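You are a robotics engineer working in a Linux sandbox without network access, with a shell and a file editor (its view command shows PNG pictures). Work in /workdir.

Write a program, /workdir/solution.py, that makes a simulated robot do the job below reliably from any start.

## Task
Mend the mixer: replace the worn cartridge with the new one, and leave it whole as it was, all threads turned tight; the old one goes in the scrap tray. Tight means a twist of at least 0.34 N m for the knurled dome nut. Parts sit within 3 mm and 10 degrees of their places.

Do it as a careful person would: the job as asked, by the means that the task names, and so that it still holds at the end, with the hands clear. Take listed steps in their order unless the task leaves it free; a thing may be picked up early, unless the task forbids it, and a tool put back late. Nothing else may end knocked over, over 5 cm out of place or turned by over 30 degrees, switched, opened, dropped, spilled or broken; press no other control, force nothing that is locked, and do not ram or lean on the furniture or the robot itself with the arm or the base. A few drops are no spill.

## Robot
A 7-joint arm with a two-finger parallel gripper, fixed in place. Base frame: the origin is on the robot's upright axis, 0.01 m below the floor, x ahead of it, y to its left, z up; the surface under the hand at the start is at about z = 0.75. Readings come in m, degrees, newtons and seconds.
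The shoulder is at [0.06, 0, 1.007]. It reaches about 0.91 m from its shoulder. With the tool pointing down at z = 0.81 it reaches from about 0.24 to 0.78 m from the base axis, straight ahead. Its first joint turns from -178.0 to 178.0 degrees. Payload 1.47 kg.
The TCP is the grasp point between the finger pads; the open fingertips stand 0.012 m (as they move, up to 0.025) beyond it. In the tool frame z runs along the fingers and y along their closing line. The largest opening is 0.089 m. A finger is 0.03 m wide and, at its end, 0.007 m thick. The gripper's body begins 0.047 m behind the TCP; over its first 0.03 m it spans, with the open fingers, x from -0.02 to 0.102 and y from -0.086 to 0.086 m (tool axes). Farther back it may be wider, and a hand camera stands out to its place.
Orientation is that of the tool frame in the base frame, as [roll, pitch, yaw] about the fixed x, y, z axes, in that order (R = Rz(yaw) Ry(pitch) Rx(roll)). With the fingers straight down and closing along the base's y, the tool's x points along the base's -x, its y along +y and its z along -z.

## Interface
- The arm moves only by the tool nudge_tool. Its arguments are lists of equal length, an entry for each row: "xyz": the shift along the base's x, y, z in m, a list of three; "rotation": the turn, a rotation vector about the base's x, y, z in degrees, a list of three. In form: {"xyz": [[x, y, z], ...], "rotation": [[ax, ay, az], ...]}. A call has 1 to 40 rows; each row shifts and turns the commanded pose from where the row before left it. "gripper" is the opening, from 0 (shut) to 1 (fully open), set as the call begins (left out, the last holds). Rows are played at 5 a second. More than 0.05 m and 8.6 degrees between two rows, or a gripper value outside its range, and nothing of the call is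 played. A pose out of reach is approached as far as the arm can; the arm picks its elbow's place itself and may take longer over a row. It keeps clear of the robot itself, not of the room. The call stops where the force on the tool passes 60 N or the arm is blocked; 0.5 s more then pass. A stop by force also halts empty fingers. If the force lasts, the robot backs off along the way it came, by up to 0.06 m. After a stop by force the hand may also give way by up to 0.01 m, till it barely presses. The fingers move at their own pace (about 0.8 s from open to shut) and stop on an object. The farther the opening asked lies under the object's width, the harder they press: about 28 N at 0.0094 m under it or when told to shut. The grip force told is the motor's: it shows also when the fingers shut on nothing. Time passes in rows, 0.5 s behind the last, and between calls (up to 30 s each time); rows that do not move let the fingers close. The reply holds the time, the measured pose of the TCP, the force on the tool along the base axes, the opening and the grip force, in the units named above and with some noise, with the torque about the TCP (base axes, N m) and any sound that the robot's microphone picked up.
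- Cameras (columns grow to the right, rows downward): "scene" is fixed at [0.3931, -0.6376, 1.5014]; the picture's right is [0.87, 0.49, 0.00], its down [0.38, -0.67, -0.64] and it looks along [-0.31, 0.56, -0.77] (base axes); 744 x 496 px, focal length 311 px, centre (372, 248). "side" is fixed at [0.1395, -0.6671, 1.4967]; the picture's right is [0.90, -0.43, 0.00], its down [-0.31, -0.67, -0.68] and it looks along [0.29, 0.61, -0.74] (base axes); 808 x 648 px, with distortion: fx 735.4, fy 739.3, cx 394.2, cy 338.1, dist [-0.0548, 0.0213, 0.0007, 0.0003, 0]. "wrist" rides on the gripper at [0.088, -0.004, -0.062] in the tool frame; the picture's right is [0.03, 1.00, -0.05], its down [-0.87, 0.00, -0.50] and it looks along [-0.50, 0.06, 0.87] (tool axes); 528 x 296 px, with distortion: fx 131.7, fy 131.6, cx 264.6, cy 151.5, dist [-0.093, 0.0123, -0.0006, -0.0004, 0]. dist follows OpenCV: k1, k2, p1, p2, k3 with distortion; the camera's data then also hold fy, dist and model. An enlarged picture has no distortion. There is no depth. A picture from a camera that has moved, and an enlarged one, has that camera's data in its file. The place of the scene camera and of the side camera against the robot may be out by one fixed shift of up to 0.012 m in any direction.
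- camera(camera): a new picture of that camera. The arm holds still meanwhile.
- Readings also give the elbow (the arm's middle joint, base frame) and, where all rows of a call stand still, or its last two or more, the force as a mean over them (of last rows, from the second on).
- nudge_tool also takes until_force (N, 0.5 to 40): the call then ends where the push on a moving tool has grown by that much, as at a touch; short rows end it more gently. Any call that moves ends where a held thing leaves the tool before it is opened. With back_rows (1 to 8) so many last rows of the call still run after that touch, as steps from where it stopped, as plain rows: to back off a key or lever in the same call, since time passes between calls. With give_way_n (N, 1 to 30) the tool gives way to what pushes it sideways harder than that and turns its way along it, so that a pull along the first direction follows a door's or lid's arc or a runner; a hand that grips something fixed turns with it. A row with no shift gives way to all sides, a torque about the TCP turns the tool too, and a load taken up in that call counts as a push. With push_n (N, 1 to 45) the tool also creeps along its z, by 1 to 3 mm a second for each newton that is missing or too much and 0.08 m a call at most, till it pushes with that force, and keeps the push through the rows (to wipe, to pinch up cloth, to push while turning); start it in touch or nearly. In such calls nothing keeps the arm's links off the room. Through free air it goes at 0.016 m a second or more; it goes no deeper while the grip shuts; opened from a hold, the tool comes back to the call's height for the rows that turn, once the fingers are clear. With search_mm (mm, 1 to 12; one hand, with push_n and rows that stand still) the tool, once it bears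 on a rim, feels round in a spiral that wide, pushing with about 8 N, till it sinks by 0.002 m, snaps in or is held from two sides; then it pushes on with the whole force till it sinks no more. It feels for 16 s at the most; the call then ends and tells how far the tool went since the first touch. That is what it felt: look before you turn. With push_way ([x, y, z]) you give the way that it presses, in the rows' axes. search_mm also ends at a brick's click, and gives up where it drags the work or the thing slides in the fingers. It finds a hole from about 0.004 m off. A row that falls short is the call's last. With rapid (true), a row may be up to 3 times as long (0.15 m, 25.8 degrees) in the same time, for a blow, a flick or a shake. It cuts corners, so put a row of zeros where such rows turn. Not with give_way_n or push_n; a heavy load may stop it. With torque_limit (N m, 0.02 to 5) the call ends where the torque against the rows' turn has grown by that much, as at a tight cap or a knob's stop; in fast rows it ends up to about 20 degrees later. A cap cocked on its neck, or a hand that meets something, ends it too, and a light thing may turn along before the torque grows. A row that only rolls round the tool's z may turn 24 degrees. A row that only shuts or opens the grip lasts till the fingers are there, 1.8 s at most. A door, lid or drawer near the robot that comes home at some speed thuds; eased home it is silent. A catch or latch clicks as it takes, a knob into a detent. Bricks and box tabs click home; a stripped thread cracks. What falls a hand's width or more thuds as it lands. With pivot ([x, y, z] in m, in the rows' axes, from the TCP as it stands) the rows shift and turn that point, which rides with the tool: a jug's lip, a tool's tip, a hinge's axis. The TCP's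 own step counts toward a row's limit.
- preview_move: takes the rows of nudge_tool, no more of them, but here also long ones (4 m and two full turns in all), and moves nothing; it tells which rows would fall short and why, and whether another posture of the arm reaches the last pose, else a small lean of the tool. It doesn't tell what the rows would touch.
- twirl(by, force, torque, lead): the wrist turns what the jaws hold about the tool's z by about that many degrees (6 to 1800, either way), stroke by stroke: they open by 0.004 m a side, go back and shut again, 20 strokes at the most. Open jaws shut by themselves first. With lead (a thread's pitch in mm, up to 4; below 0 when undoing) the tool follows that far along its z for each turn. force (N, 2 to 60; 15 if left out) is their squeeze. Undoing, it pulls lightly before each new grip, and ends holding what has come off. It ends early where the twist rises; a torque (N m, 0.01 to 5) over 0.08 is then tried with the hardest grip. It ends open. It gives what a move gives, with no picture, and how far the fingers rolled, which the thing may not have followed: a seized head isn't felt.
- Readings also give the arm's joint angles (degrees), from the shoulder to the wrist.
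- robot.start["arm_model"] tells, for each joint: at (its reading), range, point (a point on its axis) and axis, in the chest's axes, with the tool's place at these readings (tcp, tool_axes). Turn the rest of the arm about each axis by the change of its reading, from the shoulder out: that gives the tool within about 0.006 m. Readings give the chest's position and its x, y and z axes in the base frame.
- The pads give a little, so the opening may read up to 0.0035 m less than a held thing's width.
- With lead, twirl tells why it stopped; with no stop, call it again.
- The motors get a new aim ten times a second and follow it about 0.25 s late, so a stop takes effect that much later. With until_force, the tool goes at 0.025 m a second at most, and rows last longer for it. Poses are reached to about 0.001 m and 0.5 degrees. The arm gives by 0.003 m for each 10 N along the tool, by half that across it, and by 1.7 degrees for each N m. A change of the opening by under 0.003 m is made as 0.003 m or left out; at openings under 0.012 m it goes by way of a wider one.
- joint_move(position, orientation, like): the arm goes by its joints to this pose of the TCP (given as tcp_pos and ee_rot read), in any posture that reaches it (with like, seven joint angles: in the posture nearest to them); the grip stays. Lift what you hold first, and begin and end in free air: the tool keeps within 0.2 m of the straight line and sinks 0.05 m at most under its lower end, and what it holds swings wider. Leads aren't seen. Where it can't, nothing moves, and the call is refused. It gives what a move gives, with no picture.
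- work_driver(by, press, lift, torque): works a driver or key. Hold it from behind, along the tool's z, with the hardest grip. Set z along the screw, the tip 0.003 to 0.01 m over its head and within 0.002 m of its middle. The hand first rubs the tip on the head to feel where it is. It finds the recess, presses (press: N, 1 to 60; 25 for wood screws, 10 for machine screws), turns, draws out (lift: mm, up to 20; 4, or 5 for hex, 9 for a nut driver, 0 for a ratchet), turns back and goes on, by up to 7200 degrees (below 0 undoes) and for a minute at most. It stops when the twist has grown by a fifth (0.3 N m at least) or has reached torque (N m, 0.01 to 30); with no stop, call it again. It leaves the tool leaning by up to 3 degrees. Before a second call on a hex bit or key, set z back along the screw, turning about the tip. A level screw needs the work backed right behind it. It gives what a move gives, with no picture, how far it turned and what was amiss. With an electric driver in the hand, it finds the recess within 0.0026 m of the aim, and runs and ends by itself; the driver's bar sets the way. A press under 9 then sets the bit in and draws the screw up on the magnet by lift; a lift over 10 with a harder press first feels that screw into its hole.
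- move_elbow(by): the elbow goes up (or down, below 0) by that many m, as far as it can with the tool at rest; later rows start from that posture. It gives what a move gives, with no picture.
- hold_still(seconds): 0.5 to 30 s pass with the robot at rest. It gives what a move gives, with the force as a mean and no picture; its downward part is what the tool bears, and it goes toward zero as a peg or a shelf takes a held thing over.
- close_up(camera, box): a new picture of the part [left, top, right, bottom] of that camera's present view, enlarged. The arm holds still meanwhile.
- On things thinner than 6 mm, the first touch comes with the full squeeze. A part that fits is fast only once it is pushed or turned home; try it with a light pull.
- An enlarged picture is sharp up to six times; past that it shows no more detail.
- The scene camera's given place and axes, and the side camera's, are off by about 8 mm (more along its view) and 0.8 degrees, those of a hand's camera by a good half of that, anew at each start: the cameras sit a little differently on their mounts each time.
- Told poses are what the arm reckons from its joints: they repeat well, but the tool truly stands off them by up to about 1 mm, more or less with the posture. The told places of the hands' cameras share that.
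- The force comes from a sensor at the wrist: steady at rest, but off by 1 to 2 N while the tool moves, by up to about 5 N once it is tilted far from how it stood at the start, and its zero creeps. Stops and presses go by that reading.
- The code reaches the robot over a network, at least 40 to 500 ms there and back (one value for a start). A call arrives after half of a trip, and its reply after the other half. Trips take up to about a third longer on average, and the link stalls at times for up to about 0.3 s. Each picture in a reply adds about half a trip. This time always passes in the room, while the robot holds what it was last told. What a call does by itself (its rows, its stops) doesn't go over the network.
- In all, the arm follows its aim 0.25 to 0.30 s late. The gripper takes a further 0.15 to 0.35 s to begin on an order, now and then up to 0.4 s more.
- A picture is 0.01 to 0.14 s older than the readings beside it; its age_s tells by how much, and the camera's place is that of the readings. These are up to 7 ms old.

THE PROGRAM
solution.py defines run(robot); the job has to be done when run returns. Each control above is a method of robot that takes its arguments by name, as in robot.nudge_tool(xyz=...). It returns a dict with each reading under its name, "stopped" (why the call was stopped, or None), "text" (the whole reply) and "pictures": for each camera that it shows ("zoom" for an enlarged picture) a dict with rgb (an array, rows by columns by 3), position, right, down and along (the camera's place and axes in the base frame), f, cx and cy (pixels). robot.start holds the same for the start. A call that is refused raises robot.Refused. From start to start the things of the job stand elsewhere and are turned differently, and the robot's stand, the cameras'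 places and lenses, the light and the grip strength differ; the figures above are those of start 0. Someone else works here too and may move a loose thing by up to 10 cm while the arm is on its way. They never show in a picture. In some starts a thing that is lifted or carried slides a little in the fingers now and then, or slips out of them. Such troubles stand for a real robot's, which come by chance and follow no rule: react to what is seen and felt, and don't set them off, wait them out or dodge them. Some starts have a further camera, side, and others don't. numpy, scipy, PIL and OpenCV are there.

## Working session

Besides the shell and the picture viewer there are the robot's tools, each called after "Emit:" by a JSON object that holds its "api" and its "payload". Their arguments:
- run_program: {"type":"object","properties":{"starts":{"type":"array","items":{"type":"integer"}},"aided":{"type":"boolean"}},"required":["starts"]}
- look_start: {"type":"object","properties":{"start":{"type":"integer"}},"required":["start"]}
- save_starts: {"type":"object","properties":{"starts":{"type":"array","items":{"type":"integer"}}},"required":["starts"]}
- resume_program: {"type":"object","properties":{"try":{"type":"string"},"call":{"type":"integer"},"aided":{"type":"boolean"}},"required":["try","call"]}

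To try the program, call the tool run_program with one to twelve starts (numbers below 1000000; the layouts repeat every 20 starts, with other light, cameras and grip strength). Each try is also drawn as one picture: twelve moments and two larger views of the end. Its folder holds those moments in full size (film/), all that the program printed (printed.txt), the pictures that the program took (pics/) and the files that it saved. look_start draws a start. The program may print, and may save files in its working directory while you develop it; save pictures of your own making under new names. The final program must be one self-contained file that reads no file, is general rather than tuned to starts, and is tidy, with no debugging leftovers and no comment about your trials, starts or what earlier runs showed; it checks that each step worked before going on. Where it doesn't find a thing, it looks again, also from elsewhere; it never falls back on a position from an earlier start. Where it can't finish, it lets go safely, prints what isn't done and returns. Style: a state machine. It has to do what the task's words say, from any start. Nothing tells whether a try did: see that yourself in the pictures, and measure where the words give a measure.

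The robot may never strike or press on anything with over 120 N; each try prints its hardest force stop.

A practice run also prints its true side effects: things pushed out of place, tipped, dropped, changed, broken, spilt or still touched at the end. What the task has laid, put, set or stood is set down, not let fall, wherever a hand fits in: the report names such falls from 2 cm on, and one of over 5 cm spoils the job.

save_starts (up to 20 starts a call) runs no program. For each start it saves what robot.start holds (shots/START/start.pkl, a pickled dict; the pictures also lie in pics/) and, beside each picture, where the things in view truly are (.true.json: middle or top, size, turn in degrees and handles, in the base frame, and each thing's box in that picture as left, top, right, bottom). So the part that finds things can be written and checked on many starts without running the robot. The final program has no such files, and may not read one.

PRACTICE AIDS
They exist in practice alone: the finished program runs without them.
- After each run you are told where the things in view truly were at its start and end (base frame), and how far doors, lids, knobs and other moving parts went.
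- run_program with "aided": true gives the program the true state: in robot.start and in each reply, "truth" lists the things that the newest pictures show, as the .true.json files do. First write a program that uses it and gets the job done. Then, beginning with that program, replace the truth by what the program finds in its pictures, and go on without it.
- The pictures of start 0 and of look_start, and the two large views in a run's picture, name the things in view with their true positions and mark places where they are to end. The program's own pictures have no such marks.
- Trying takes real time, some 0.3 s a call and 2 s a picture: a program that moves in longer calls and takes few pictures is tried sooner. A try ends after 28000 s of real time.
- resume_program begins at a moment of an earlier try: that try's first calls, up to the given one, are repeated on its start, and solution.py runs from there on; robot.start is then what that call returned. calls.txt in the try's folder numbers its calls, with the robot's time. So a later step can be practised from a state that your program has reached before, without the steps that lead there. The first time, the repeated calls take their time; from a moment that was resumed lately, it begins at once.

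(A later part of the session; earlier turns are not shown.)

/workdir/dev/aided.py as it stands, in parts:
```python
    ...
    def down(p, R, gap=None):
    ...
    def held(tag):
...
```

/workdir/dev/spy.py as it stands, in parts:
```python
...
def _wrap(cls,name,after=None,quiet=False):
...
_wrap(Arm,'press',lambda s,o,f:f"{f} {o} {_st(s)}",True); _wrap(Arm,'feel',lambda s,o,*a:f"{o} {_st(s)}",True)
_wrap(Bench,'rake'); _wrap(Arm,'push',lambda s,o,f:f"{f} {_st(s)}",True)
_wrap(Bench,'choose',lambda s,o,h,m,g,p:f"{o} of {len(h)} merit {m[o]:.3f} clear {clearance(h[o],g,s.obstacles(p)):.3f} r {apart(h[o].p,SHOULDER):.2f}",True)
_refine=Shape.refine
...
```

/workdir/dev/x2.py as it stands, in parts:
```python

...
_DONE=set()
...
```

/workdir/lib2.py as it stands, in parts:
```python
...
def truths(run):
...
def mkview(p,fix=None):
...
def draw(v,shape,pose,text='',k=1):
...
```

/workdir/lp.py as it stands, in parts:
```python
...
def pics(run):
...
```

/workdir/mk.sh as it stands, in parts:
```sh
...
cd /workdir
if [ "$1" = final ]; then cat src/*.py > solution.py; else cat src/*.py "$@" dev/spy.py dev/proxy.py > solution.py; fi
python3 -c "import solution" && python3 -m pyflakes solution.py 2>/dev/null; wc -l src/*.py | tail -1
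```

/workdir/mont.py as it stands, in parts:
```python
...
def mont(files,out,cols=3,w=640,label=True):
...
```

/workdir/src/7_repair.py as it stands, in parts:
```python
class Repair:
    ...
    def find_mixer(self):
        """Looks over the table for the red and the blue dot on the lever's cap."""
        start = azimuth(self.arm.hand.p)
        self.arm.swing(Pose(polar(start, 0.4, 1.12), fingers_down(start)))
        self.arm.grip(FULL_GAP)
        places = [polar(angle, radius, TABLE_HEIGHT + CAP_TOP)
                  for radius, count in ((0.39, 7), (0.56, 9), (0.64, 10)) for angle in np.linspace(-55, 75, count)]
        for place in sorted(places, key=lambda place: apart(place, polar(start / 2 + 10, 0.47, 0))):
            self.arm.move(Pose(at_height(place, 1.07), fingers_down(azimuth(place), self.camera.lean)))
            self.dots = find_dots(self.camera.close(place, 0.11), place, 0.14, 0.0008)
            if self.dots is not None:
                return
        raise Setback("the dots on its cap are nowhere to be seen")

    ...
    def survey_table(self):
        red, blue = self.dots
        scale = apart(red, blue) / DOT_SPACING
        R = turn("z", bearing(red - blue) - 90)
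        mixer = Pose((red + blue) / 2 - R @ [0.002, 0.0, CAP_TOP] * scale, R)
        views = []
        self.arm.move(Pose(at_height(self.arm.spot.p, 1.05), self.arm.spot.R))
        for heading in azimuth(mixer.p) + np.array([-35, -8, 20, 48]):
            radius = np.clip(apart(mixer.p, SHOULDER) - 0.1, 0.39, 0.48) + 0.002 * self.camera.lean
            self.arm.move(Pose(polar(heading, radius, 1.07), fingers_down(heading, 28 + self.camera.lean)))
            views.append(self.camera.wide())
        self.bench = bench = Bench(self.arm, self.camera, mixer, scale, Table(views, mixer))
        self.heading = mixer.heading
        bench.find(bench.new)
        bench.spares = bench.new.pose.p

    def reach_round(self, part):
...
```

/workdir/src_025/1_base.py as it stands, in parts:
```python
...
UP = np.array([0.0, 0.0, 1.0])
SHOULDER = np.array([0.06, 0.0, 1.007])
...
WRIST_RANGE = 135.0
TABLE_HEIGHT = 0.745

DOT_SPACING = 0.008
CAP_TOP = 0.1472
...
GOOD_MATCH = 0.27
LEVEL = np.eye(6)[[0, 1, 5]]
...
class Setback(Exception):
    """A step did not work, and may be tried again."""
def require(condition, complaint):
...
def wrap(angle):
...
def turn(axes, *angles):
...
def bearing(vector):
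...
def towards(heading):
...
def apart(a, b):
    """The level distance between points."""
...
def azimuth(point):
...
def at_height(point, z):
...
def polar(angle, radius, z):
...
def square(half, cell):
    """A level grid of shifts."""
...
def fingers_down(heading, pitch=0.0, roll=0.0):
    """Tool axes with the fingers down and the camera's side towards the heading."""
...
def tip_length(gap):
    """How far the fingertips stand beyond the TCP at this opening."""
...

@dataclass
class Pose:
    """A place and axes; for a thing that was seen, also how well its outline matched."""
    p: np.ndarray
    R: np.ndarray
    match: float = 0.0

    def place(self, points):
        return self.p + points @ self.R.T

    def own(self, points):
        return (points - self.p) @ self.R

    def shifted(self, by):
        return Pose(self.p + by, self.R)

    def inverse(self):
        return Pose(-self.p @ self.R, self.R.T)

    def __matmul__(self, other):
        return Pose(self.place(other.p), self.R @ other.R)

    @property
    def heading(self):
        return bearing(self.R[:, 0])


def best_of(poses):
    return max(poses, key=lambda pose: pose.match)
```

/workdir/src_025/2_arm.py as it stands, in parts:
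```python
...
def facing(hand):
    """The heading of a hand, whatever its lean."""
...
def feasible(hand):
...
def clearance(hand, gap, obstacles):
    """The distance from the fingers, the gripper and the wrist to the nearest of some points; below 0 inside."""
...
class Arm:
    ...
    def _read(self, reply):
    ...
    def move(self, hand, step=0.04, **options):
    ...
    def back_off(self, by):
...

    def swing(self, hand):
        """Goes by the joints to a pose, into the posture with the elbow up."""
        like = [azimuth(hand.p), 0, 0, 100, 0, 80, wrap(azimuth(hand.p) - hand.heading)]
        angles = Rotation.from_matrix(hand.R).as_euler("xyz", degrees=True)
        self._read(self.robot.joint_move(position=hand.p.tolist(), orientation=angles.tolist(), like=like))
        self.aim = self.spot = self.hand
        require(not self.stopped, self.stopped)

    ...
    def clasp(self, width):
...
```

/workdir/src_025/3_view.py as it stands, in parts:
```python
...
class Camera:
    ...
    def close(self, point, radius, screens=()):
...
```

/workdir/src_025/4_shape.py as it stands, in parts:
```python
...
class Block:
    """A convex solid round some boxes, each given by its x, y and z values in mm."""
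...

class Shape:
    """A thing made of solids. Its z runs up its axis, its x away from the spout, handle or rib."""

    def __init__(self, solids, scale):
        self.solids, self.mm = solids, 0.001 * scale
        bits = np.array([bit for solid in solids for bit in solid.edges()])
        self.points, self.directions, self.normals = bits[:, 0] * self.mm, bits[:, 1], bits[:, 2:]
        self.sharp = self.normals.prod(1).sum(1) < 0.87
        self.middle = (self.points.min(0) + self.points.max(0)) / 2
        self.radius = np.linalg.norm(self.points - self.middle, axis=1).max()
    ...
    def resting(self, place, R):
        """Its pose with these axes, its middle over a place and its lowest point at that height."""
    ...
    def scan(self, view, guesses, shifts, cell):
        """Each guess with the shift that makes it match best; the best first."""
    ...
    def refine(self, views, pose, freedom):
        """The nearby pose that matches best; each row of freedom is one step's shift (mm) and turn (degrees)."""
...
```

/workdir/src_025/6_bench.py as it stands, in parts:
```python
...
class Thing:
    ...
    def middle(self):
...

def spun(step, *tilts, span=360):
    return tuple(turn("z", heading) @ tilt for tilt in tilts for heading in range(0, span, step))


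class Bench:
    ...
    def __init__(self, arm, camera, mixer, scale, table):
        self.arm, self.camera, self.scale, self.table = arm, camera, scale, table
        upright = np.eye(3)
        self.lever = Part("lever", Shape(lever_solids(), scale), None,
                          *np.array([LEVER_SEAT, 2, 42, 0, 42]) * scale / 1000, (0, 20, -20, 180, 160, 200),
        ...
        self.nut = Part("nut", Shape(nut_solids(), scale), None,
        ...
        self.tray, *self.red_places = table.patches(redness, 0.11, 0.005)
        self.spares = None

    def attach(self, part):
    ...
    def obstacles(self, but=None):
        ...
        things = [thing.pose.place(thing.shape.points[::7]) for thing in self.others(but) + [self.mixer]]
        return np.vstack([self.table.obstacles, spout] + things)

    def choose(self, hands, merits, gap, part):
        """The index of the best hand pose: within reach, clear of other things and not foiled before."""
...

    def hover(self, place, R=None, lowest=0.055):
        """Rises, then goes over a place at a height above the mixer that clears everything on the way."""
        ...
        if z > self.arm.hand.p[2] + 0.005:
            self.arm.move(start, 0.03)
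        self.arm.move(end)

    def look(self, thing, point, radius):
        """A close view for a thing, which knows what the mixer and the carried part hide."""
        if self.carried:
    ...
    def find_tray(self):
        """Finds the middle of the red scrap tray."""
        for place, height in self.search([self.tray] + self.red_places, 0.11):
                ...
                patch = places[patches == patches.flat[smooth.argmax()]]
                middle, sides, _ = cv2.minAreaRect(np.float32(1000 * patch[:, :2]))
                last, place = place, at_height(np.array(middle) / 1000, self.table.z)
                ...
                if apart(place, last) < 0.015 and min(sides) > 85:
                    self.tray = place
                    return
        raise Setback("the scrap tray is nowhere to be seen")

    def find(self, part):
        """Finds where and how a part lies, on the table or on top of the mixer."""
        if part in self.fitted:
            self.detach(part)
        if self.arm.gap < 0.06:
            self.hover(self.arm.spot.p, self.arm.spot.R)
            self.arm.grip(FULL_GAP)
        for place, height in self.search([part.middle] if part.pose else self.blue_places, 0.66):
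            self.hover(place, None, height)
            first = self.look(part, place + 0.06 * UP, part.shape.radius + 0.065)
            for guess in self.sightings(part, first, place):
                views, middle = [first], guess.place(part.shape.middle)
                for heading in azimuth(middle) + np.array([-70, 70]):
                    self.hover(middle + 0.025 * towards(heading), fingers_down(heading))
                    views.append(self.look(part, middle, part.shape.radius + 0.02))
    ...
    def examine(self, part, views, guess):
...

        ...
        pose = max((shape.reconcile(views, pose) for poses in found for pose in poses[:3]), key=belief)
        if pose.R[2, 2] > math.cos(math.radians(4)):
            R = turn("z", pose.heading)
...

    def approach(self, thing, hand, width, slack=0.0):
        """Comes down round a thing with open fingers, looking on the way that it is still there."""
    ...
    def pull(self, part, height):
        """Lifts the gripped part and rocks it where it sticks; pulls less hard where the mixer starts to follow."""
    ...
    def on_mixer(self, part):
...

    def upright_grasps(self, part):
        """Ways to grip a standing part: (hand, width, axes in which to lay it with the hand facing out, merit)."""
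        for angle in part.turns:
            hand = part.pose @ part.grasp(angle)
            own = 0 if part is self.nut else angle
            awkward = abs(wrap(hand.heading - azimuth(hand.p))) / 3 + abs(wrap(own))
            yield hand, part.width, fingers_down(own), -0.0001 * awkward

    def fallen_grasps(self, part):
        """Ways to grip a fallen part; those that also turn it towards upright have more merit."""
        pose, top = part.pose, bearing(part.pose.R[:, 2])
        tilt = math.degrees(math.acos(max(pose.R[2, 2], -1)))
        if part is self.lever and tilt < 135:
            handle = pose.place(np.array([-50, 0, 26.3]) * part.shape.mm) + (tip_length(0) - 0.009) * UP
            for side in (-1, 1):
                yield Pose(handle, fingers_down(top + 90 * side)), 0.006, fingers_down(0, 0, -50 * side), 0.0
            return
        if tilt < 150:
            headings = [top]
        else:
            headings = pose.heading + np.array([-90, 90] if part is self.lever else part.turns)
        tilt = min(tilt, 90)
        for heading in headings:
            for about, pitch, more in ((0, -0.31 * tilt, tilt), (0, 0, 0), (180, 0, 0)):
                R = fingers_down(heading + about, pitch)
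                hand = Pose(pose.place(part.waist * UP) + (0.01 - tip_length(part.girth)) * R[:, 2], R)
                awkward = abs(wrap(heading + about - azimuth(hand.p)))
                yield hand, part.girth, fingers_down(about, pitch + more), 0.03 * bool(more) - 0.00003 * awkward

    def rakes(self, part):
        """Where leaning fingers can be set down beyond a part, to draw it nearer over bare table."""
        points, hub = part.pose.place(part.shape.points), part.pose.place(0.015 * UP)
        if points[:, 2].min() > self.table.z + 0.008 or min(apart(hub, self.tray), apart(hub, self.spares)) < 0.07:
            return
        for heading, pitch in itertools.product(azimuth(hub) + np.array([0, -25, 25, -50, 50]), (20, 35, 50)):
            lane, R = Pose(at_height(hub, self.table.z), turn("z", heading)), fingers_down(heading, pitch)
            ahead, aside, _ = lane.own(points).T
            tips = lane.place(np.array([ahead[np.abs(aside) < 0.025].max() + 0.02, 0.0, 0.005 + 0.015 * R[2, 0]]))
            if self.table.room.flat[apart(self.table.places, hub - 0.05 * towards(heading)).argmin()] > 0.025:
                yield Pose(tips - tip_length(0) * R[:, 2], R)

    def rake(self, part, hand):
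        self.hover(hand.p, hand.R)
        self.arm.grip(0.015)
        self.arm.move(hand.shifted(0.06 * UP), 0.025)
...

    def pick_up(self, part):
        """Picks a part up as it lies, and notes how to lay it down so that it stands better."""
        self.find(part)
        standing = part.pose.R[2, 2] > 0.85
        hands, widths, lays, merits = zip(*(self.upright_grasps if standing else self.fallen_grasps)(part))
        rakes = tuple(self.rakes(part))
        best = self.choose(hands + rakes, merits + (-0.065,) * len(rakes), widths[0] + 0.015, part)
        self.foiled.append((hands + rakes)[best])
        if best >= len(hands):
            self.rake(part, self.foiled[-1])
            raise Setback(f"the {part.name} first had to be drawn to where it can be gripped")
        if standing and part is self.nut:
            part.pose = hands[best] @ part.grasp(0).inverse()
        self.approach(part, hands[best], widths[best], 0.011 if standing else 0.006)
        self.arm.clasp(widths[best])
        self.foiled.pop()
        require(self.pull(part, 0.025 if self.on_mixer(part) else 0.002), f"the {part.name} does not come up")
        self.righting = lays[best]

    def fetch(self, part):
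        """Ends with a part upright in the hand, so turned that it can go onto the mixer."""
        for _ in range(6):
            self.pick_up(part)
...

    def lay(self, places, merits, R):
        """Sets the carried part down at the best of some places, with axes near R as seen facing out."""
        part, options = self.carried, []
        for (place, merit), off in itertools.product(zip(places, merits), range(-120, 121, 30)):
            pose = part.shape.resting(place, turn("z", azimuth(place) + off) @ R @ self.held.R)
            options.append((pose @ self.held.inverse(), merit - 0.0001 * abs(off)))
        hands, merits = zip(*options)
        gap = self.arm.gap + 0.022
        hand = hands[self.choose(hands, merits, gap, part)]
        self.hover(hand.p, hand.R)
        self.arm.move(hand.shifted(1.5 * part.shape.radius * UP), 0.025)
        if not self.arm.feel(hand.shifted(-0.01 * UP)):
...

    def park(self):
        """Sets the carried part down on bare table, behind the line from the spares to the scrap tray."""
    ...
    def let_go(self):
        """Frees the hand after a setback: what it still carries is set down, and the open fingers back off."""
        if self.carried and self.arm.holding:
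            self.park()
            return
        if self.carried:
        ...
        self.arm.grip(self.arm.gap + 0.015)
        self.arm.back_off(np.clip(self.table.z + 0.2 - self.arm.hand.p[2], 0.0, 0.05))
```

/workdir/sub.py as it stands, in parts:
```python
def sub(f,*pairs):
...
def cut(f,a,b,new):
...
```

```bash
cd /workdir && cat lp.py mont.py; cat > t_tr.py <<'E'
from lib2 import *
ims=[]
for r in sorted(glob.glob('runs/025_*'))[:6]:
    run=r[5:]; P=pics(run)
    f=[p for p in P if p['e']['tag']=='find'][0]
    t=[p for p in P if p['e']['tag']=='find_tray'][-1]
    ims+= [np.ascontiguousarray(p['rgb'][:,:,::-1]) for p in (f,t)]
    print(run,f['rgb'].shape,t['rgb'].shape)
cv2.imwrite('m.png',np.vstack([np.hstack([cv2.resize(i,(400,330)) for i in ims[k:k+4]]) for k in (0,4,8)]))
E
python3 t_tr.py
```

```text
import pickle,sys,cv2,numpy as np
from mont import mont
def pics(run):
    out=[]
    for e in pickle.load(open(f'runs/{run}/log.pkl','rb')):
        for c,p in e['pictures'].items():
            q=dict(p); q['rgb']=cv2.imdecode(p['rgb'],1); q['cam']=c; q['e']=e; out.append(q)
    return out
if __name__=='__main__':
    run,out,cols,w=sys.argv[1:5]; tags=sys.argv[5:]
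    ims=[]
    for r in run.split(','):
      for p in pics(r):
        e=p['e']
        if e['tag'] in tags or str(e['n']) in tags or not tags:
            im=np.ascontiguousarray(p['rgb'][:,:,::-1]); cv2.putText(im,f"{r[4:]} {e['n']} {e['tag']} f{p['f']:.0f}",(3,14),0,0.5,(0,255,255),1); ims.append(im)
    mont(ims,out,int(cols),int(w))
import sys,cv2,numpy as np
def mont(files,out,cols=3,w=640,label=True):
    ims=[]
    for f in files:
        im=cv2.imread(f) if isinstance(f,str) else f
        h=int(im.shape[0]*w/im.shape[1])
        im=cv2.resize(im,(w,h),interpolation=cv2.INTER_AREA if w<im.shape[1] else cv2.INTER_CUBIC)
        if label and isinstance(f,str): cv2.putText(im,f[-34:],(3,14),0,0.45,(0,255,255),1)
        ims.append(im)
    H=max(i.shape[0] for i in ims)
    rows=(len(ims)+cols-1)//cols
    M=np.zeros((rows*H,cols*w,3),np.uint8)
    for k,i in enumerate(ims):
        M[k//cols*H:k//cols*H+i.shape[0],k%cols*w:k%cols*w+w]=i
    cv2.imwrite(out,M)
if __name__=='__main__':
    mont(sys.argv[4:],sys.argv[1],int(sys.argv[2]),int(sys.argv[3]))
025_start21 (296, 528, 3) (296, 528, 3)
025_start22 (296, 528, 3) (296, 528, 3)
025_start24 (296, 528, 3) (296, 528, 3)
025_start25 (296, 528, 3) (296, 528, 3)
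025_start27 (296, 528, 3) (296, 528, 3)
025_start28 (296, 528, 3) (296, 528, 3)
```

View /workdir/m.png

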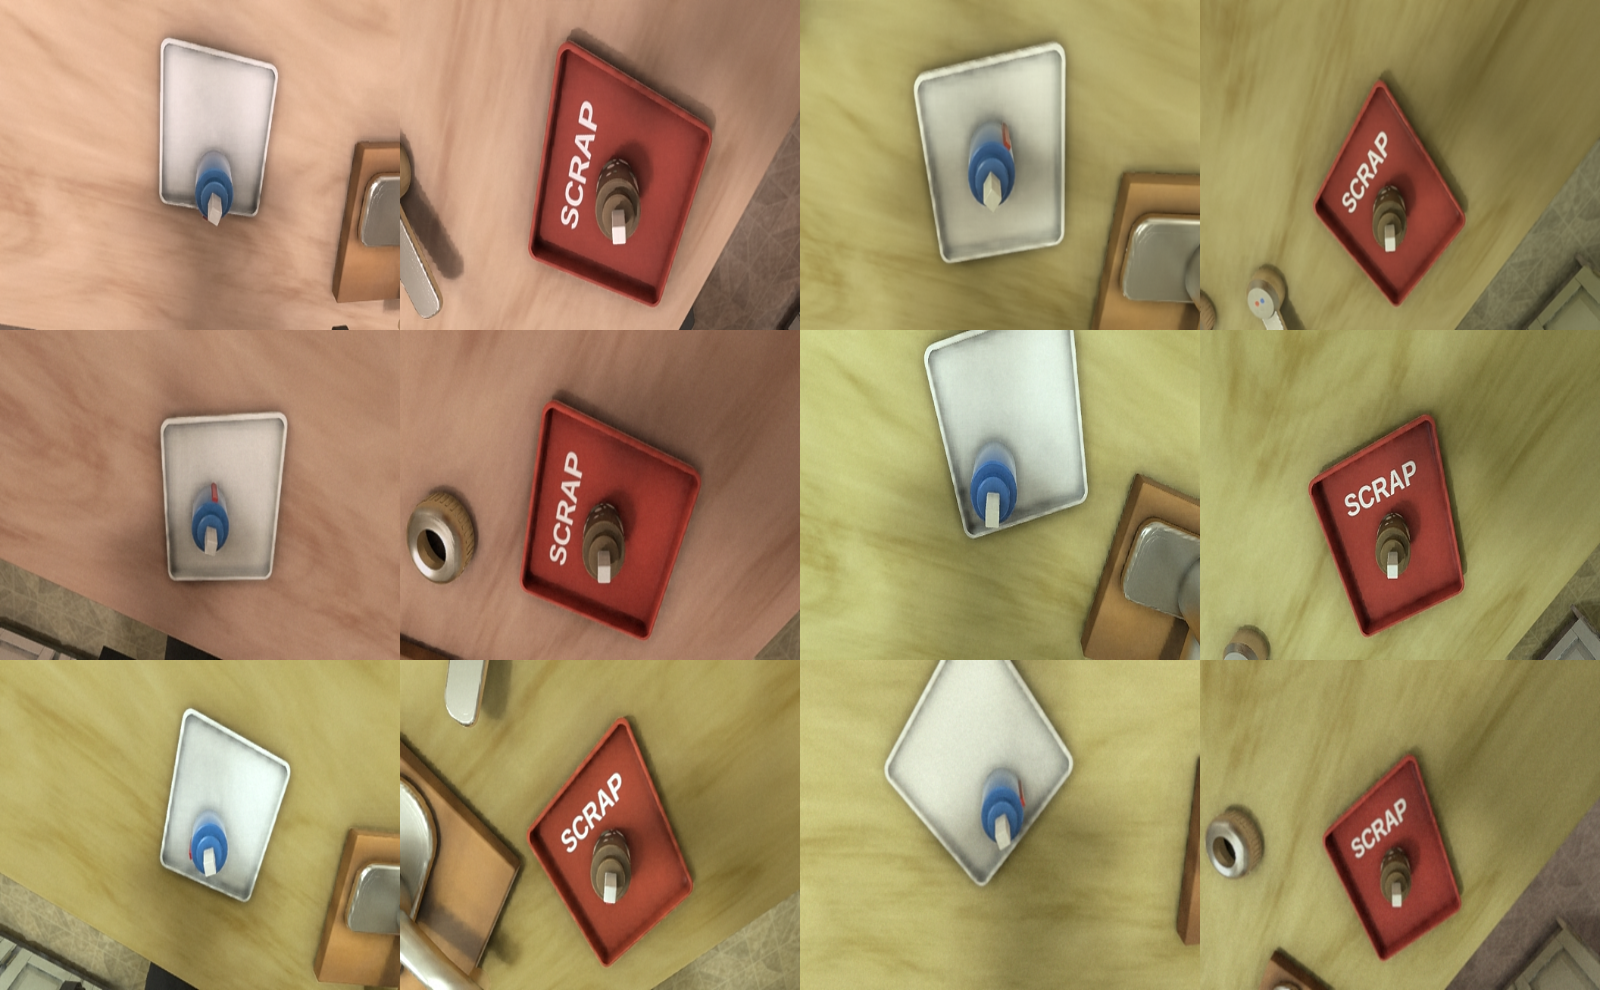

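```bash
cd /workdir && cat > t_tr.py <<'E'
from lib2 import *
def tray_solids(length, width, height):
    x, y = length / 2, width / 2
    return [Block(wall + ((0, height),)) for side in (-1, 1)
            for wall in (((side * x, side * (x - 3)), (-y, y)), ((-x, x), (side * y, side * (y - 3))))]
ims=[]
for r in sorted(glob.glob('runs/025_*')+glob.glob('runs/023_*')+glob.glob('runs/024_*')):
    run=r[5:]; P=pics(run)
    p=[p for p in P if p['e']['tag']=='find'][0]
    T=truths(run)[p['e']['n']+6]; x=p['e']['extra']; z=x['mixer'][0][2]
    v=mkview(p); place=at_height(T['new cartridge']['centre'],z); t0=time.time()
    found=[]
    for side in range(102,121,4):
        sh=Shape(tray_solids(side,side,12),1.0)
        found.append((sh.scan(v,[Pose(place,R) for R in spun(4,np.eye(3),span=90)],square(0.045,0.003),0.003)[0],sh,side))
    pose,sh,side=max(found,key=lambda f:f[0].match)
    t=T.get('white spares tray')
    print(run,side,round(pose.match,2),t and (t['size'],(pose.p-t['centre'])[:2]*1000,(pose.heading-t['yaw']+45)%90-45),round(time.time()-t0,1))
    ims.append(draw(v,sh,pose,run))
mont(ims,'m.png',4,400)
E
python3 t_tr.py
```

```text
023_start11 114 0.27 ([0.112, 0.112, 0.012], array([0., 0.]), 1.0) 1.8
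023_start12 102 0.33 ([0.103, 0.103, 0.011], array([2., 0.]), 2.0) 1.8
023_start13 102 0.0 ([0.11, 0.11, 0.013], array([31., 32.]), -13.0) 1.1
023_start17 110 0.26 ([0.104, 0.104, 0.012], array([-3., -2.]), -1.0) 1.8
023_start19 118 0.22 ([0.119, 0.119, 0.013], array([-5., -3.]), 0.0) 1.7
023_start20 114 0.28 ([0.117, 0.117, 0.013], array([-2.,  0.]), -2.0) 1.7
023_start23 114 0.26 ([0.119, 0.119, 0.012], array([-1., -1.]), 1.0) 1.7
023_start26 118 0.25 ([0.118, 0.118, 0.012], array([-1.,  0.]), 1.0) 1.8
023_start31 110 0.27 ([0.112, 0.112, 0.012], array([0., 0.]), 1.0) 1.7
023_start34 118 0.28 ([0.118, 0.118, 0.012], array([1., 0.]), 0.0) 1.7
023_start35 110 0.27 ([0.111, 0.111, 0.012], array([-1., -1.]), 0.0) 1.7
023_start37 102 0.26 ([0.104, 0.104, 0.012], array([0., 1.]), -1.0) 1.7
024_start12 102 0.1 ([0.103, 0.103, 0.011], array([224.,  23.]), -14.0) 1.4
025_start21 110 0.27 ([0.108, 0.108, 0.011], array([-3., -2.]), 2.0) 1.6
025_start22 114 0.29 ([0.116, 0.116, 0.013], array([ 1., -1.]), 0.0) 1.7
025_start24 114 0.29 ([0.115, 0.115, 0.012], array([0., 1.]), 2.0) 1.7
025_start25 110 0.21 ([0.109, 0.109, 0.011], array([-4., -4.]), -3.0) 1.8
025_start27 114 0.26 ([0.115, 0.115, 0.012], array([ 0., -1.]), -1.0) 1.7
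025_start28 114 0.23 ([0.117, 0.117, 0.011], array([ 1., -1.]), 0.0) 1.7
025_start29 114 0.33 ([0.112, 0.112, 0.012], array([ 2., -1.]), 0.0) 1.7
025_start30 102 0.23 ([0.102, 0.102, 0.011], array([0., 0.]), 0.0) 1.9
025_start32 102 0.3 ([0.103, 0.103, 0.011], array([-1.,  3.]), -2.0) 1.8
025_start33 114 0.26 ([0.11, 0.11, 0.013], array([ 1., -1.]), -1.0) 1.8
025_start34 118 0.29 ([0.118, 0.118, 0.012], array([1., 0.]), 0.0) 1.8
025_start36 114 0.28 ([0.111, 0.111, 0.012], array([ 3., -1.]), 1.0) 1.8
```

```bash
cd /workdir && diff -rq src src_025; cp -r src src_027 2>/dev/null; for s in 21 22 25 27 28 30 33 36; do echo == $s; cat runs/027_start$s/printed.txt | cut -c1-110 | uniq -c | head -12; done
```

```text
Files src/7_repair.py and src_025/7_repair.py differ
== 21
      1 Could not scrap the worn cartridge: TEST tipped worn cartridge.
      1 Could not put the new cartridge in: TEST tipped new cartridge.
      7 Could not put the new cartridge in: out of reach, approached as far as the arm can.
      1 Not done: put the new cartridge in.
      1 Not done: start the nut.
      1 Not done: screw the nut down.
      1 Not done: check the nut is down.
      1 Not done: tighten the nut.
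      1 Not done: straighten the mixer.
      1 Not done: put the lever on.
      1 Not done: inspect the mixer.
      1 calls 300 wall 601
== 22
      1 Could not scrap the worn cartridge: TEST tipped worn cartridge.
      1 Could not put the new cartridge in: it slipped out of the fingers.
      3 Could not put the new cartridge in: the new cartridge cannot be stood up.
      1 Could not put the new cartridge in: it slipped out of the fingers.
      3 Could not put the new cartridge in: something is in the way of the fingers.
      1 Not done: put the new cartridge in.
      1 Not done: start the nut.
      1 Not done: screw the nut down.
      1 Not done: check the nut is down.
      1 Not done: tighten the nut.
      1 Not done: straighten the mixer.
      1 Not done: put the lever on.
== 25
      1 Could not scrap the worn cartridge: TEST tipped worn cartridge.
      1 Could not put the new cartridge in: TEST tipped new cartridge.
      1 Could not start the nut: TEST tipped nut.
      1 Could not check the nut is down: it is not on its seat.
      1 The nut is tightened to 0.58 N m.
      1 Could not put the lever on: it slipped out of the fingers.
      1 The mixer is mended, and the worn cartridge lies in the scrap tray.
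      1 calls 504 wall 1278
== 27
      1 Could not scrap the worn cartridge: TEST tipped worn cartridge.
      1 Could not put the new cartridge in: TEST tipped new cartridge.
      7 Could not put the new cartridge in: out of reach, approached as far as the arm can.
      1 Not done: put the new cartridge in.
      1 Not done: start the nut.
      1 Not done: screw the nut down.
      1 Not done: check the nut is down.
      1 Not done: tighten the nut.
      1 Not done: straighten the mixer.
      1 Not done: put the lever on.
      1 Not done: inspect the mixer.
      1 calls 305 wall 679
== 28
      1 Could not scrap the worn cartridge: TEST tipped worn cartridge.
      1 Could not put the new cartridge in: TEST tipped new cartridge.
      7 Could not put the new cartridge in: out of reach, approached as far as the arm can.
      1 Not done: put the new cartridge in.
      1 Not done: start the nut.
      1 Not done: screw the nut down.
      1 Not done: check the nut is down.
      1 Not done: tighten the nut.
      1 Not done: straighten the mixer.
      1 Not done: put the lever on.
      1 Not done: inspect the mixer.
      1 calls 310 wall 744
== 30
      1 Could not scrap the worn cartridge: TEST tipped worn cartridge.
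      2 Could not pull the worn cartridge: something is in the way of the fingers.
      1 Could not pull the worn cartridge: the fingers did not shut on it.
      5 Could not pull the worn cartridge: something is in the way of the fingers.
      1 Not done: pull the worn cartridge.
      1 Not done: scrap the worn cartridge.
      1 Not done: put the new cartridge in.
      1 Not done: start the nut.
      1 Not done: screw the nut down.
      1 Not done: check the nut is down.
      1 Not done: tighten the nut.
      1 Not done: straighten the mixer.
== 33
      1 Could not scrap the worn cartridge: TEST tipped worn cartridge.
      1 Could not put the new cartridge in: TEST tipped new cartridge.
      6 Could not put the new cartridge in: something is in the way of the fingers.
      1 Could not put the new cartridge in: out of reach, approached as far as the arm can.
      1 Not done: put the new cartridge in.
      1 Not done: start the nut.
      1 Not done: screw the nut down.
      1 Not done: check the nut is down.
      1 Not done: tighten the nut.
      1 Not done: straighten the mixer.
      1 Not done: put the lever on.
      1 Not done: inspect the mixer.
== 36
      1 Could not scrap the worn cartridge: TEST tipped worn cartridge.
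      1 Could not put the new cartridge in: TEST tipped new cartridge.
      1 Could not start the nut: TEST tipped nut.
      1 Could not check the nut is down: it is not on its seat.
      1 Could not start the nut: the nut cannot be stood up.
      1 Could not check the nut is down: it is not on its seat.
      1 Could not start the nut: the nut cannot be stood up.
      1 Could not check the nut is down: it is not on its seat.
      1 Could not start the nut: the nut cannot be stood up.
      1 Could not check the nut is down: it is not on its seat.
      1 Could not start the nut: the nut cannot be stood up.
      1 Could not check the nut is down: it is not on its seat.
```

View /workdir/m.png

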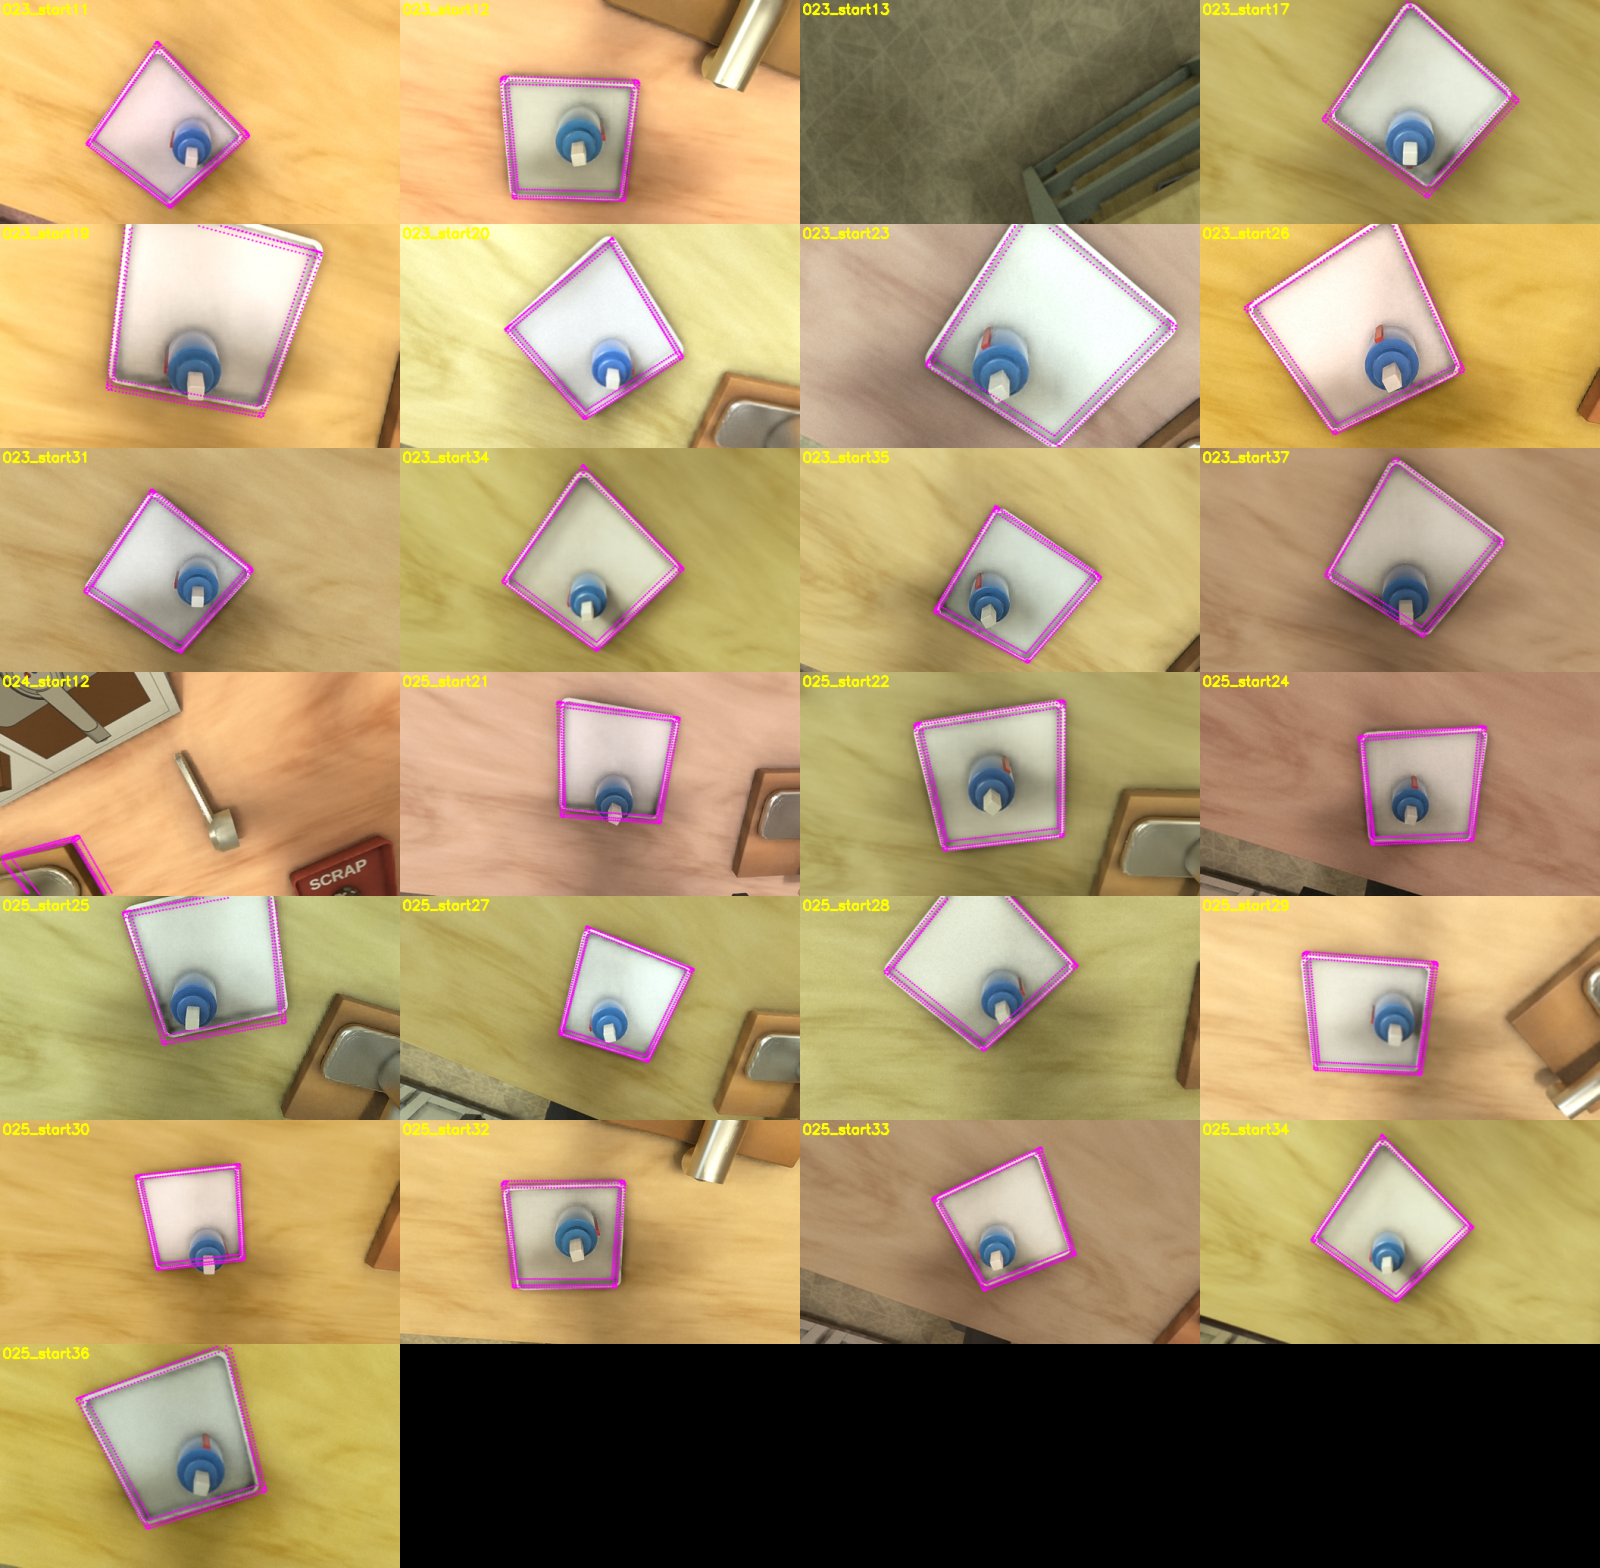

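```bash
cd /workdir && cat > /tmp/e.py <<'E'
from sub import *
sub('src/2_arm.py',
('''    def swing(self, hand):
        """Goes by the joints to a pose, into the posture with the elbow up."""
        like = [azimuth(hand.p), 0, 0, 100, 0, 80, wrap(azimuth(hand.p) - hand.heading)]
        angles = Rotation.from_matrix(hand.R).as_euler("xyz", degrees=True)
        self._read(self.robot.joint_move(position=hand.p.tolist(), orientation=angles.tolist(), like=like))
''','''    @property
    def contorted(self):
        """Whether the elbow or the wrist has turned over, into a posture that reaches little."""
        return abs(self.joints[2]) > 100 or abs(self.joints[4]) > 110 or self.joints[5] < 10

    def unfold(self):
        """Goes by the joints to a high pose, with the elbow up and the fingers down."""
        heading = azimuth(self.hand.p)
        self._read(self.robot.joint_move(position=polar(heading, 0.4, 1.12).tolist(), orientation=[180, 0, heading],
                                         like=[heading, 0, 0, 100, 0, 80, 0]))
'''))
sub('src/4_shape.py',
('''class Shape:
''','''def rim_solids(length, width, height):
    x, y = length / 2, width / 2
    return [Block((*wall, (0, height))) for side in (-1, 1)
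            for wall in (((side * x, side * (x - 3)), (-y, y)), ((-x, x), (side * y, side * (y - 3))))]


class Shape:
'''))
sub('src/7_repair.py',
('''        start = azimuth(self.arm.hand.p)
        self.arm.swing(Pose(polar(start, 0.4, 1.12), fingers_down(start)))
''','''        start = azimuth(self.arm.hand.p)
        self.arm.unfold()
'''),
('''        bench.find(bench.new)
        bench.spares = bench.new.pose.p
''','''        bench.find_spares()
        bench.find_tray()
'''))
f='src/6_bench.py'
sub(f,
('''def spun(''','''@dataclass
class Grasp:
    """A way to take hold of a part."""
    hand: Pose
    width: float
    merit: float
    righting: np.ndarray = None   # axes of a hand that faces out and lays the part down again


def spun('''),
('''        self.spares = None
''','''        self.spares, self.rims = None, {}
'''),
('''[self.table.obstacles, spout] + things)''','''[self.table.obstacles, spout, *self.rims.values(), *things])'''),
('''            self.arm.move(start, 0.03)
        self.arm.move(end)
''','''            self.arm.move(start, 0.03)
        if self.arm.contorted:
            self.arm.unfold()
        self.arm.move(end)
'''),
('''"""Finds the middle of the red scrap tray."""''','''"""Finds the middle and the rim of the red scrap tray."""'''),
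('''middle, sides, _ = cv2''','''middle, sides, angle = cv2'''),
('''                    self.tray = place
                    return
        raise Setback("the scrap tray is nowhere to be seen")
''','''                    self.tray = place
                    self.rims["scrap"] = Pose(place, turn("z", angle)).place(Shape(rim_solids(*sides, 23), 1).points)
                    return
        raise Setback("the scrap tray is nowhere to be seen")

    def find_spares(self):
        """Finds the new cartridge, and the rim of the tray if it stands in one."""
        self.find(self.new)
        self.spares = at_height(self.new.middle, self.table.z)
        self.hover(self.spares)
        view = self.camera.close(self.spares, 0.12)
        guesses = [Pose(self.spares, R) for R in spun(4, np.eye(3), span=90)]
        rims = [Shape(rim_solids(side, side, 12), 1) for side in range(102, 121, 4)]
        poses = [rim.refine([view], rim.scan(view, guesses, square(0.045, 0.003), 0.003)[0], LEVEL) for rim in rims]
        rim, pose = max(zip(rims, poses), key=lambda found: found[1].match)
        if pose.match > 0.6 * GOOD_MATCH:
            self.rims["spares"] = pose.place(rim.points)
'''),
('''        self.arm.back_off(np.clip(self.table.z + 0.2 - self.arm.hand.p[2], 0.0, 0.05))
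''','''        self.arm.back_off(np.clip(self.table.z + 0.19 - self.arm.hand.p[2], 0.0, 0.05))
'''),
('''        if self.carried and self.arm.holding:
            self.park()
''','''        if self.arm.contorted and self.arm.hand.p[2] > self.table.z + 0.185:
            self.arm.unfold()
        if self.carried and self.arm.holding:
            self.park()
'''))
cut(f,'    def choose(','    def hover(','''    def rate(self, grasp, obstacles):
        """How good a grasp is: within reach, clear of other things and not foiled before."""
        hand = grasp.hand
        clear = clearance(hand, grasp.width + 0.015, obstacles) if feasible(hand) else -1.0
        foiled = sum(apart(hand.p, old.p) < 0.01 and np.trace(hand.R.T @ old.R) > 2.6 for old in self.foiled)
        return grasp.merit + min(clear, 0.025) + 3 * min(clear, 0.008) - 0.04 * foiled

    def choose(self, grasps, part):
        obstacles = self.obstacles(part)
        best = max(grasps, key=lambda grasp: self.rate(grasp, obstacles))
        require(feasible(best.hand), f"the {part.name} is out of reach")
        return best

''')
cut(f,'    def upright_grasps(','    def rake(self','''    def upright_grasps(self, part):
        for angle in part.turns:
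            hand = part.pose @ part.grasp(angle)
            own = 0 if part is self.nut else angle
            awkward = abs(wrap(hand.heading - azimuth(hand.p))) / 3 + abs(wrap(own))
            yield Grasp(hand, part.width, -0.0001 * awkward, fingers_down(own))

    def righting_grasps(self, part, pose):
        """Ways to grip a fallen part so that it can be turned towards upright."""
        top, tilt = bearing(pose.R[:, 2]), min(pose.tilt, 90)
        if part is self.lever and pose.tilt < 135:
            handle = pose.place(np.array([-50, 0, 26.3]) * part.shape.mm) + (tip_length(0) - 0.009) * UP
            for side in (-1, 1):
                yield Grasp(Pose(handle, fingers_down(top + 90 * side)), 0.006, 0.0, fingers_down(0, 0, -50 * side))
            return
        headings = [top] if pose.tilt < 150 else np.add(pose.heading, (-90, 90) if part is self.lever else part.turns)
        for heading, share in itertools.product(headings, (0.31, 0.15, 0.0)):
            R = fingers_down(heading, -share * tilt)
            hand = Pose(pose.place(part.waist * UP) + (0.01 - tip_length(part.girth)) * R[:, 2], R)
            merit = -0.03 * share if part is self.worn else 0.02 + 0.03 * share
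            yield Grasp(hand, part.girth, merit - 0.00003 * abs(wrap(heading - azimuth(hand.p))),
                        fingers_down(0, 0.69 * tilt))

    def shifting_grasps(self, part):
        """Ways to grip a round part that lies on its side, across or end to end, to lay it elsewhere."""
        if part is self.lever or part.pose.tilt > 150:
            return
        top, length = bearing(part.pose.R[:, 2]), 2 * part.shape.middle[2]
        holds = [(180, part.girth, part.pose.place(part.waist * UP))]
        if abs(part.pose.tilt - 90) < 20:
            holds += [(about, length, part.middle + aside * towards(top + 90))
                      for about in (-90, 90) for aside in (0.0, -0.007, 0.007)]
        for about, width, point in holds:
            hand = Pose(point + (tip_length(width) + 0.008 - part.girth / 2) * UP, fingers_down(top + about))
            yield Grasp(hand, width, -0.005 * (about != 180), fingers_down(0))

    def rakes(self, part):
        """Where leaning fingers can be set down beyond a part, to draw it nearer over bare table."""
        points, hub = part.pose.place(part.shape.points), part.pose.place(0.015 * UP)
        if points[:, 2].min() > self.table.z + 0.008 or min(apart(hub, self.tray), apart(hub, self.spares)) < 0.07:
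            return
        for heading, pitch in itertools.product(azimuth(hub) + np.array([0, -25, 25, -50, 50]), (20, 35, 50)):
            lane, R = Pose(at_height(hub, self.table.z), turn("z", heading)), fingers_down(heading, pitch)
            ahead, aside, _ = lane.own(points).T
            tips = lane.place(np.array([ahead[np.abs(aside) < 0.025].max() + 0.02, 0.0, 0.005 + 0.015 * R[2, 0]]))
            if self.table.room.flat[apart(self.table.places, hub - 0.05 * towards(heading)).argmin()] > 0.025:
                yield Grasp(Pose(tips - tip_length(0) * R[:, 2], R), 0.0, -0.065)

''')
cut(f,'    def pick_up(','    def fetch(','''    def pick_up(self, part):
        """Picks a part up as it lies, and notes how to lay it down so that it stands better."""
        self.find(part)
        standing = part.pose.tilt < STANDING
        if standing:
            grasps = list(self.upright_grasps(part))
        else:
            grasps = [*self.righting_grasps(part, part.pose), *self.shifting_grasps(part)]
        grasp = self.choose([*grasps, *self.rakes(part)], part)
        self.foiled.append(grasp.hand)
        if grasp.righting is None:
            self.rake(part, grasp.hand)
            raise Setback(f"the {part.name} first had to be drawn to where it can be gripped")
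        if standing and part is self.nut:
            part.pose = grasp.hand @ part.grasp(0).inverse()
        self.approach(part, grasp.hand, grasp.width, 0.011 if standing else 0.006)
        self.arm.clasp(grasp.width)
        self.foiled.pop()
        require(self.pull(part, 0.025 if self.on_mixer(part) else 0.002), f"the {part.name} does not come up")
        self.righting = grasp.righting

''')
cut(f,'        part, options = self.carried, []','        self.hover(hand.p, hand.R)\n        self.arm.move(hand.shifted(1.5','''        part, options = self.carried, []
        gap, obstacles = self.arm.gap + 0.022, self.obstacles()
        for (place, merit), off in itertools.product(zip(places, merits), range(-120, 121, 30)):
            pose = part.shape.resting(place, turn("z", azimuth(place) + off) @ R @ self.held.R)
            if pose.tilt > 60 and part is not self.worn:
                merit += max(-0.1, *(self.rate(grasp, obstacles) for grasp in self.righting_grasps(part, pose)))
            options.append(Grasp(pose @ self.held.inverse(), gap - 0.015, merit - 0.0001 * abs(off)))
        hand = self.choose(options, part).hand
''')
sub('src/1_base.py',
('''        return bearing(self.R[:, 0])
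''','''        return bearing(self.R[:, 0])

    @property
    def tilt(self):
        return math.degrees(math.acos(np.clip(self.R[2, 2], -1, 1)))
'''),
('''TABLE_HEIGHT = 0.745
''','''TABLE_HEIGHT = 0.745
STANDING = 32.0
'''))
sub(f,('if pose.R[2, 2] > math.cos(math.radians(4)):','if pose.tilt < 4:'))
sub('dev/spy.py',('''lambda s,o,h,m,g,p:f"{o} of {len(h)} merit {m[o]:.3f} clear {clearance(h[o],g,s.obstacles(p)):.3f} r {apart(h[o].p,SHOULDER):.2f}"''',
'''lambda s,o,h,p:f"{[g is o for g in h].index(True)} of {len(h)} w {o.width*1000:.0f} merit {o.merit:.3f} clear {clearance(o.hand,o.width+.015,s.obstacles(p)):.3f} r {apart(o.hand.p,SHOULDER):.2f} lean {180-o.hand.tilt:.0f} off {wrap(facing(o.hand)-azimuth(o.hand.p)):.0f}"'''),
("_wrap(Bench,'rake');","_wrap(Bench,'rake'); _wrap(Arm,'unfold'); _wrap(Bench,'find_spares',lambda s,o:f\"{s.rims.get('spares',np.zeros((1,3))).mean(0).round(3)} {_G['robot'].T.get('white spares tray',{}).get('centre')}\");"))
E
python3 /tmp/e.py 2>&1 || PYTHONPATH=. python3 /tmp/e.py; ./mk.sh dev/x2.py; python3 -c "
from lib2 import *
for h in (0,30,-50): print(np.abs(turn('xyz',180,0,h)-fingers_down(h)).max())"
```

```text
 1462 total
1.2246467991473532e-16
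1.2246467991473532e-16
1.2246467991473532e-16
```

```bash
cd /workdir && grep -c "def unfold" src/2_arm.py; grep -n "def find_spares\|def rate\|def choose\|def righting_grasps\|def shifting_grasps\|contorted" src/*.py; ./mk.sh dev/x2.py; sed -n '/def lay(self/,/def park/p' src/6_bench.py
```

```text
1
src/2_arm.py:112:    def contorted(self):
src/6_bench.py:89:    def rate(self, grasp, obstacles):
src/6_bench.py:96:    def choose(self, grasps, part):
src/6_bench.py:112:        if self.arm.contorted:
src/6_bench.py:177:    def find_spares(self):
src/6_bench.py:293:    def righting_grasps(self, part, pose):
src/6_bench.py:309:    def shifting_grasps(self, part):
src/6_bench.py:459:        if self.arm.contorted and self.arm.hand.p[2] > self.table.z + 0.185:
 1462 total
    def lay(self, places, merits, R):
        """Sets the carried part down at the best of some places, with axes near R as seen facing out."""
        part, options = self.carried, []
        gap, obstacles = self.arm.gap + 0.022, self.obstacles()
        for (place, merit), off in itertools.product(zip(places, merits), range(-120, 121, 30)):
            pose = part.shape.resting(place, turn("z", azimuth(place) + off) @ R @ self.held.R)
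            if pose.tilt > 60 and part is not self.worn:
                merit += max(-0.1, *(self.rate(grasp, obstacles) for grasp in self.righting_grasps(part, pose)))
            options.append(Grasp(pose @ self.held.inverse(), gap - 0.015, merit - 0.0001 * abs(off)))
        hand = self.choose(options, part).hand
        self.hover(hand.p, hand.R)
        self.arm.move(hand.shifted(1.5 * part.shape.radius * UP), 0.025)
        if not self.arm.feel(hand.shifted(-0.01 * UP)):
            self.table.room[apart(self.table.places, hand.p) < 0.12] = 0.0
            raise Setback("there is no table under the hand")
        droop = self.arm.hand.p[2] - hand.p[2]
        if part is self.lever and droop > 0.012:
            hand = hand.shifted(droop * towards((hand @ self.held).heading))
            self.arm.feel(hand, 10.0)
        part.pose, self.carried = hand @ self.held, None
        self.arm.grip(gap)
        self.arm.back_off(0.05)

    def park(self):
```

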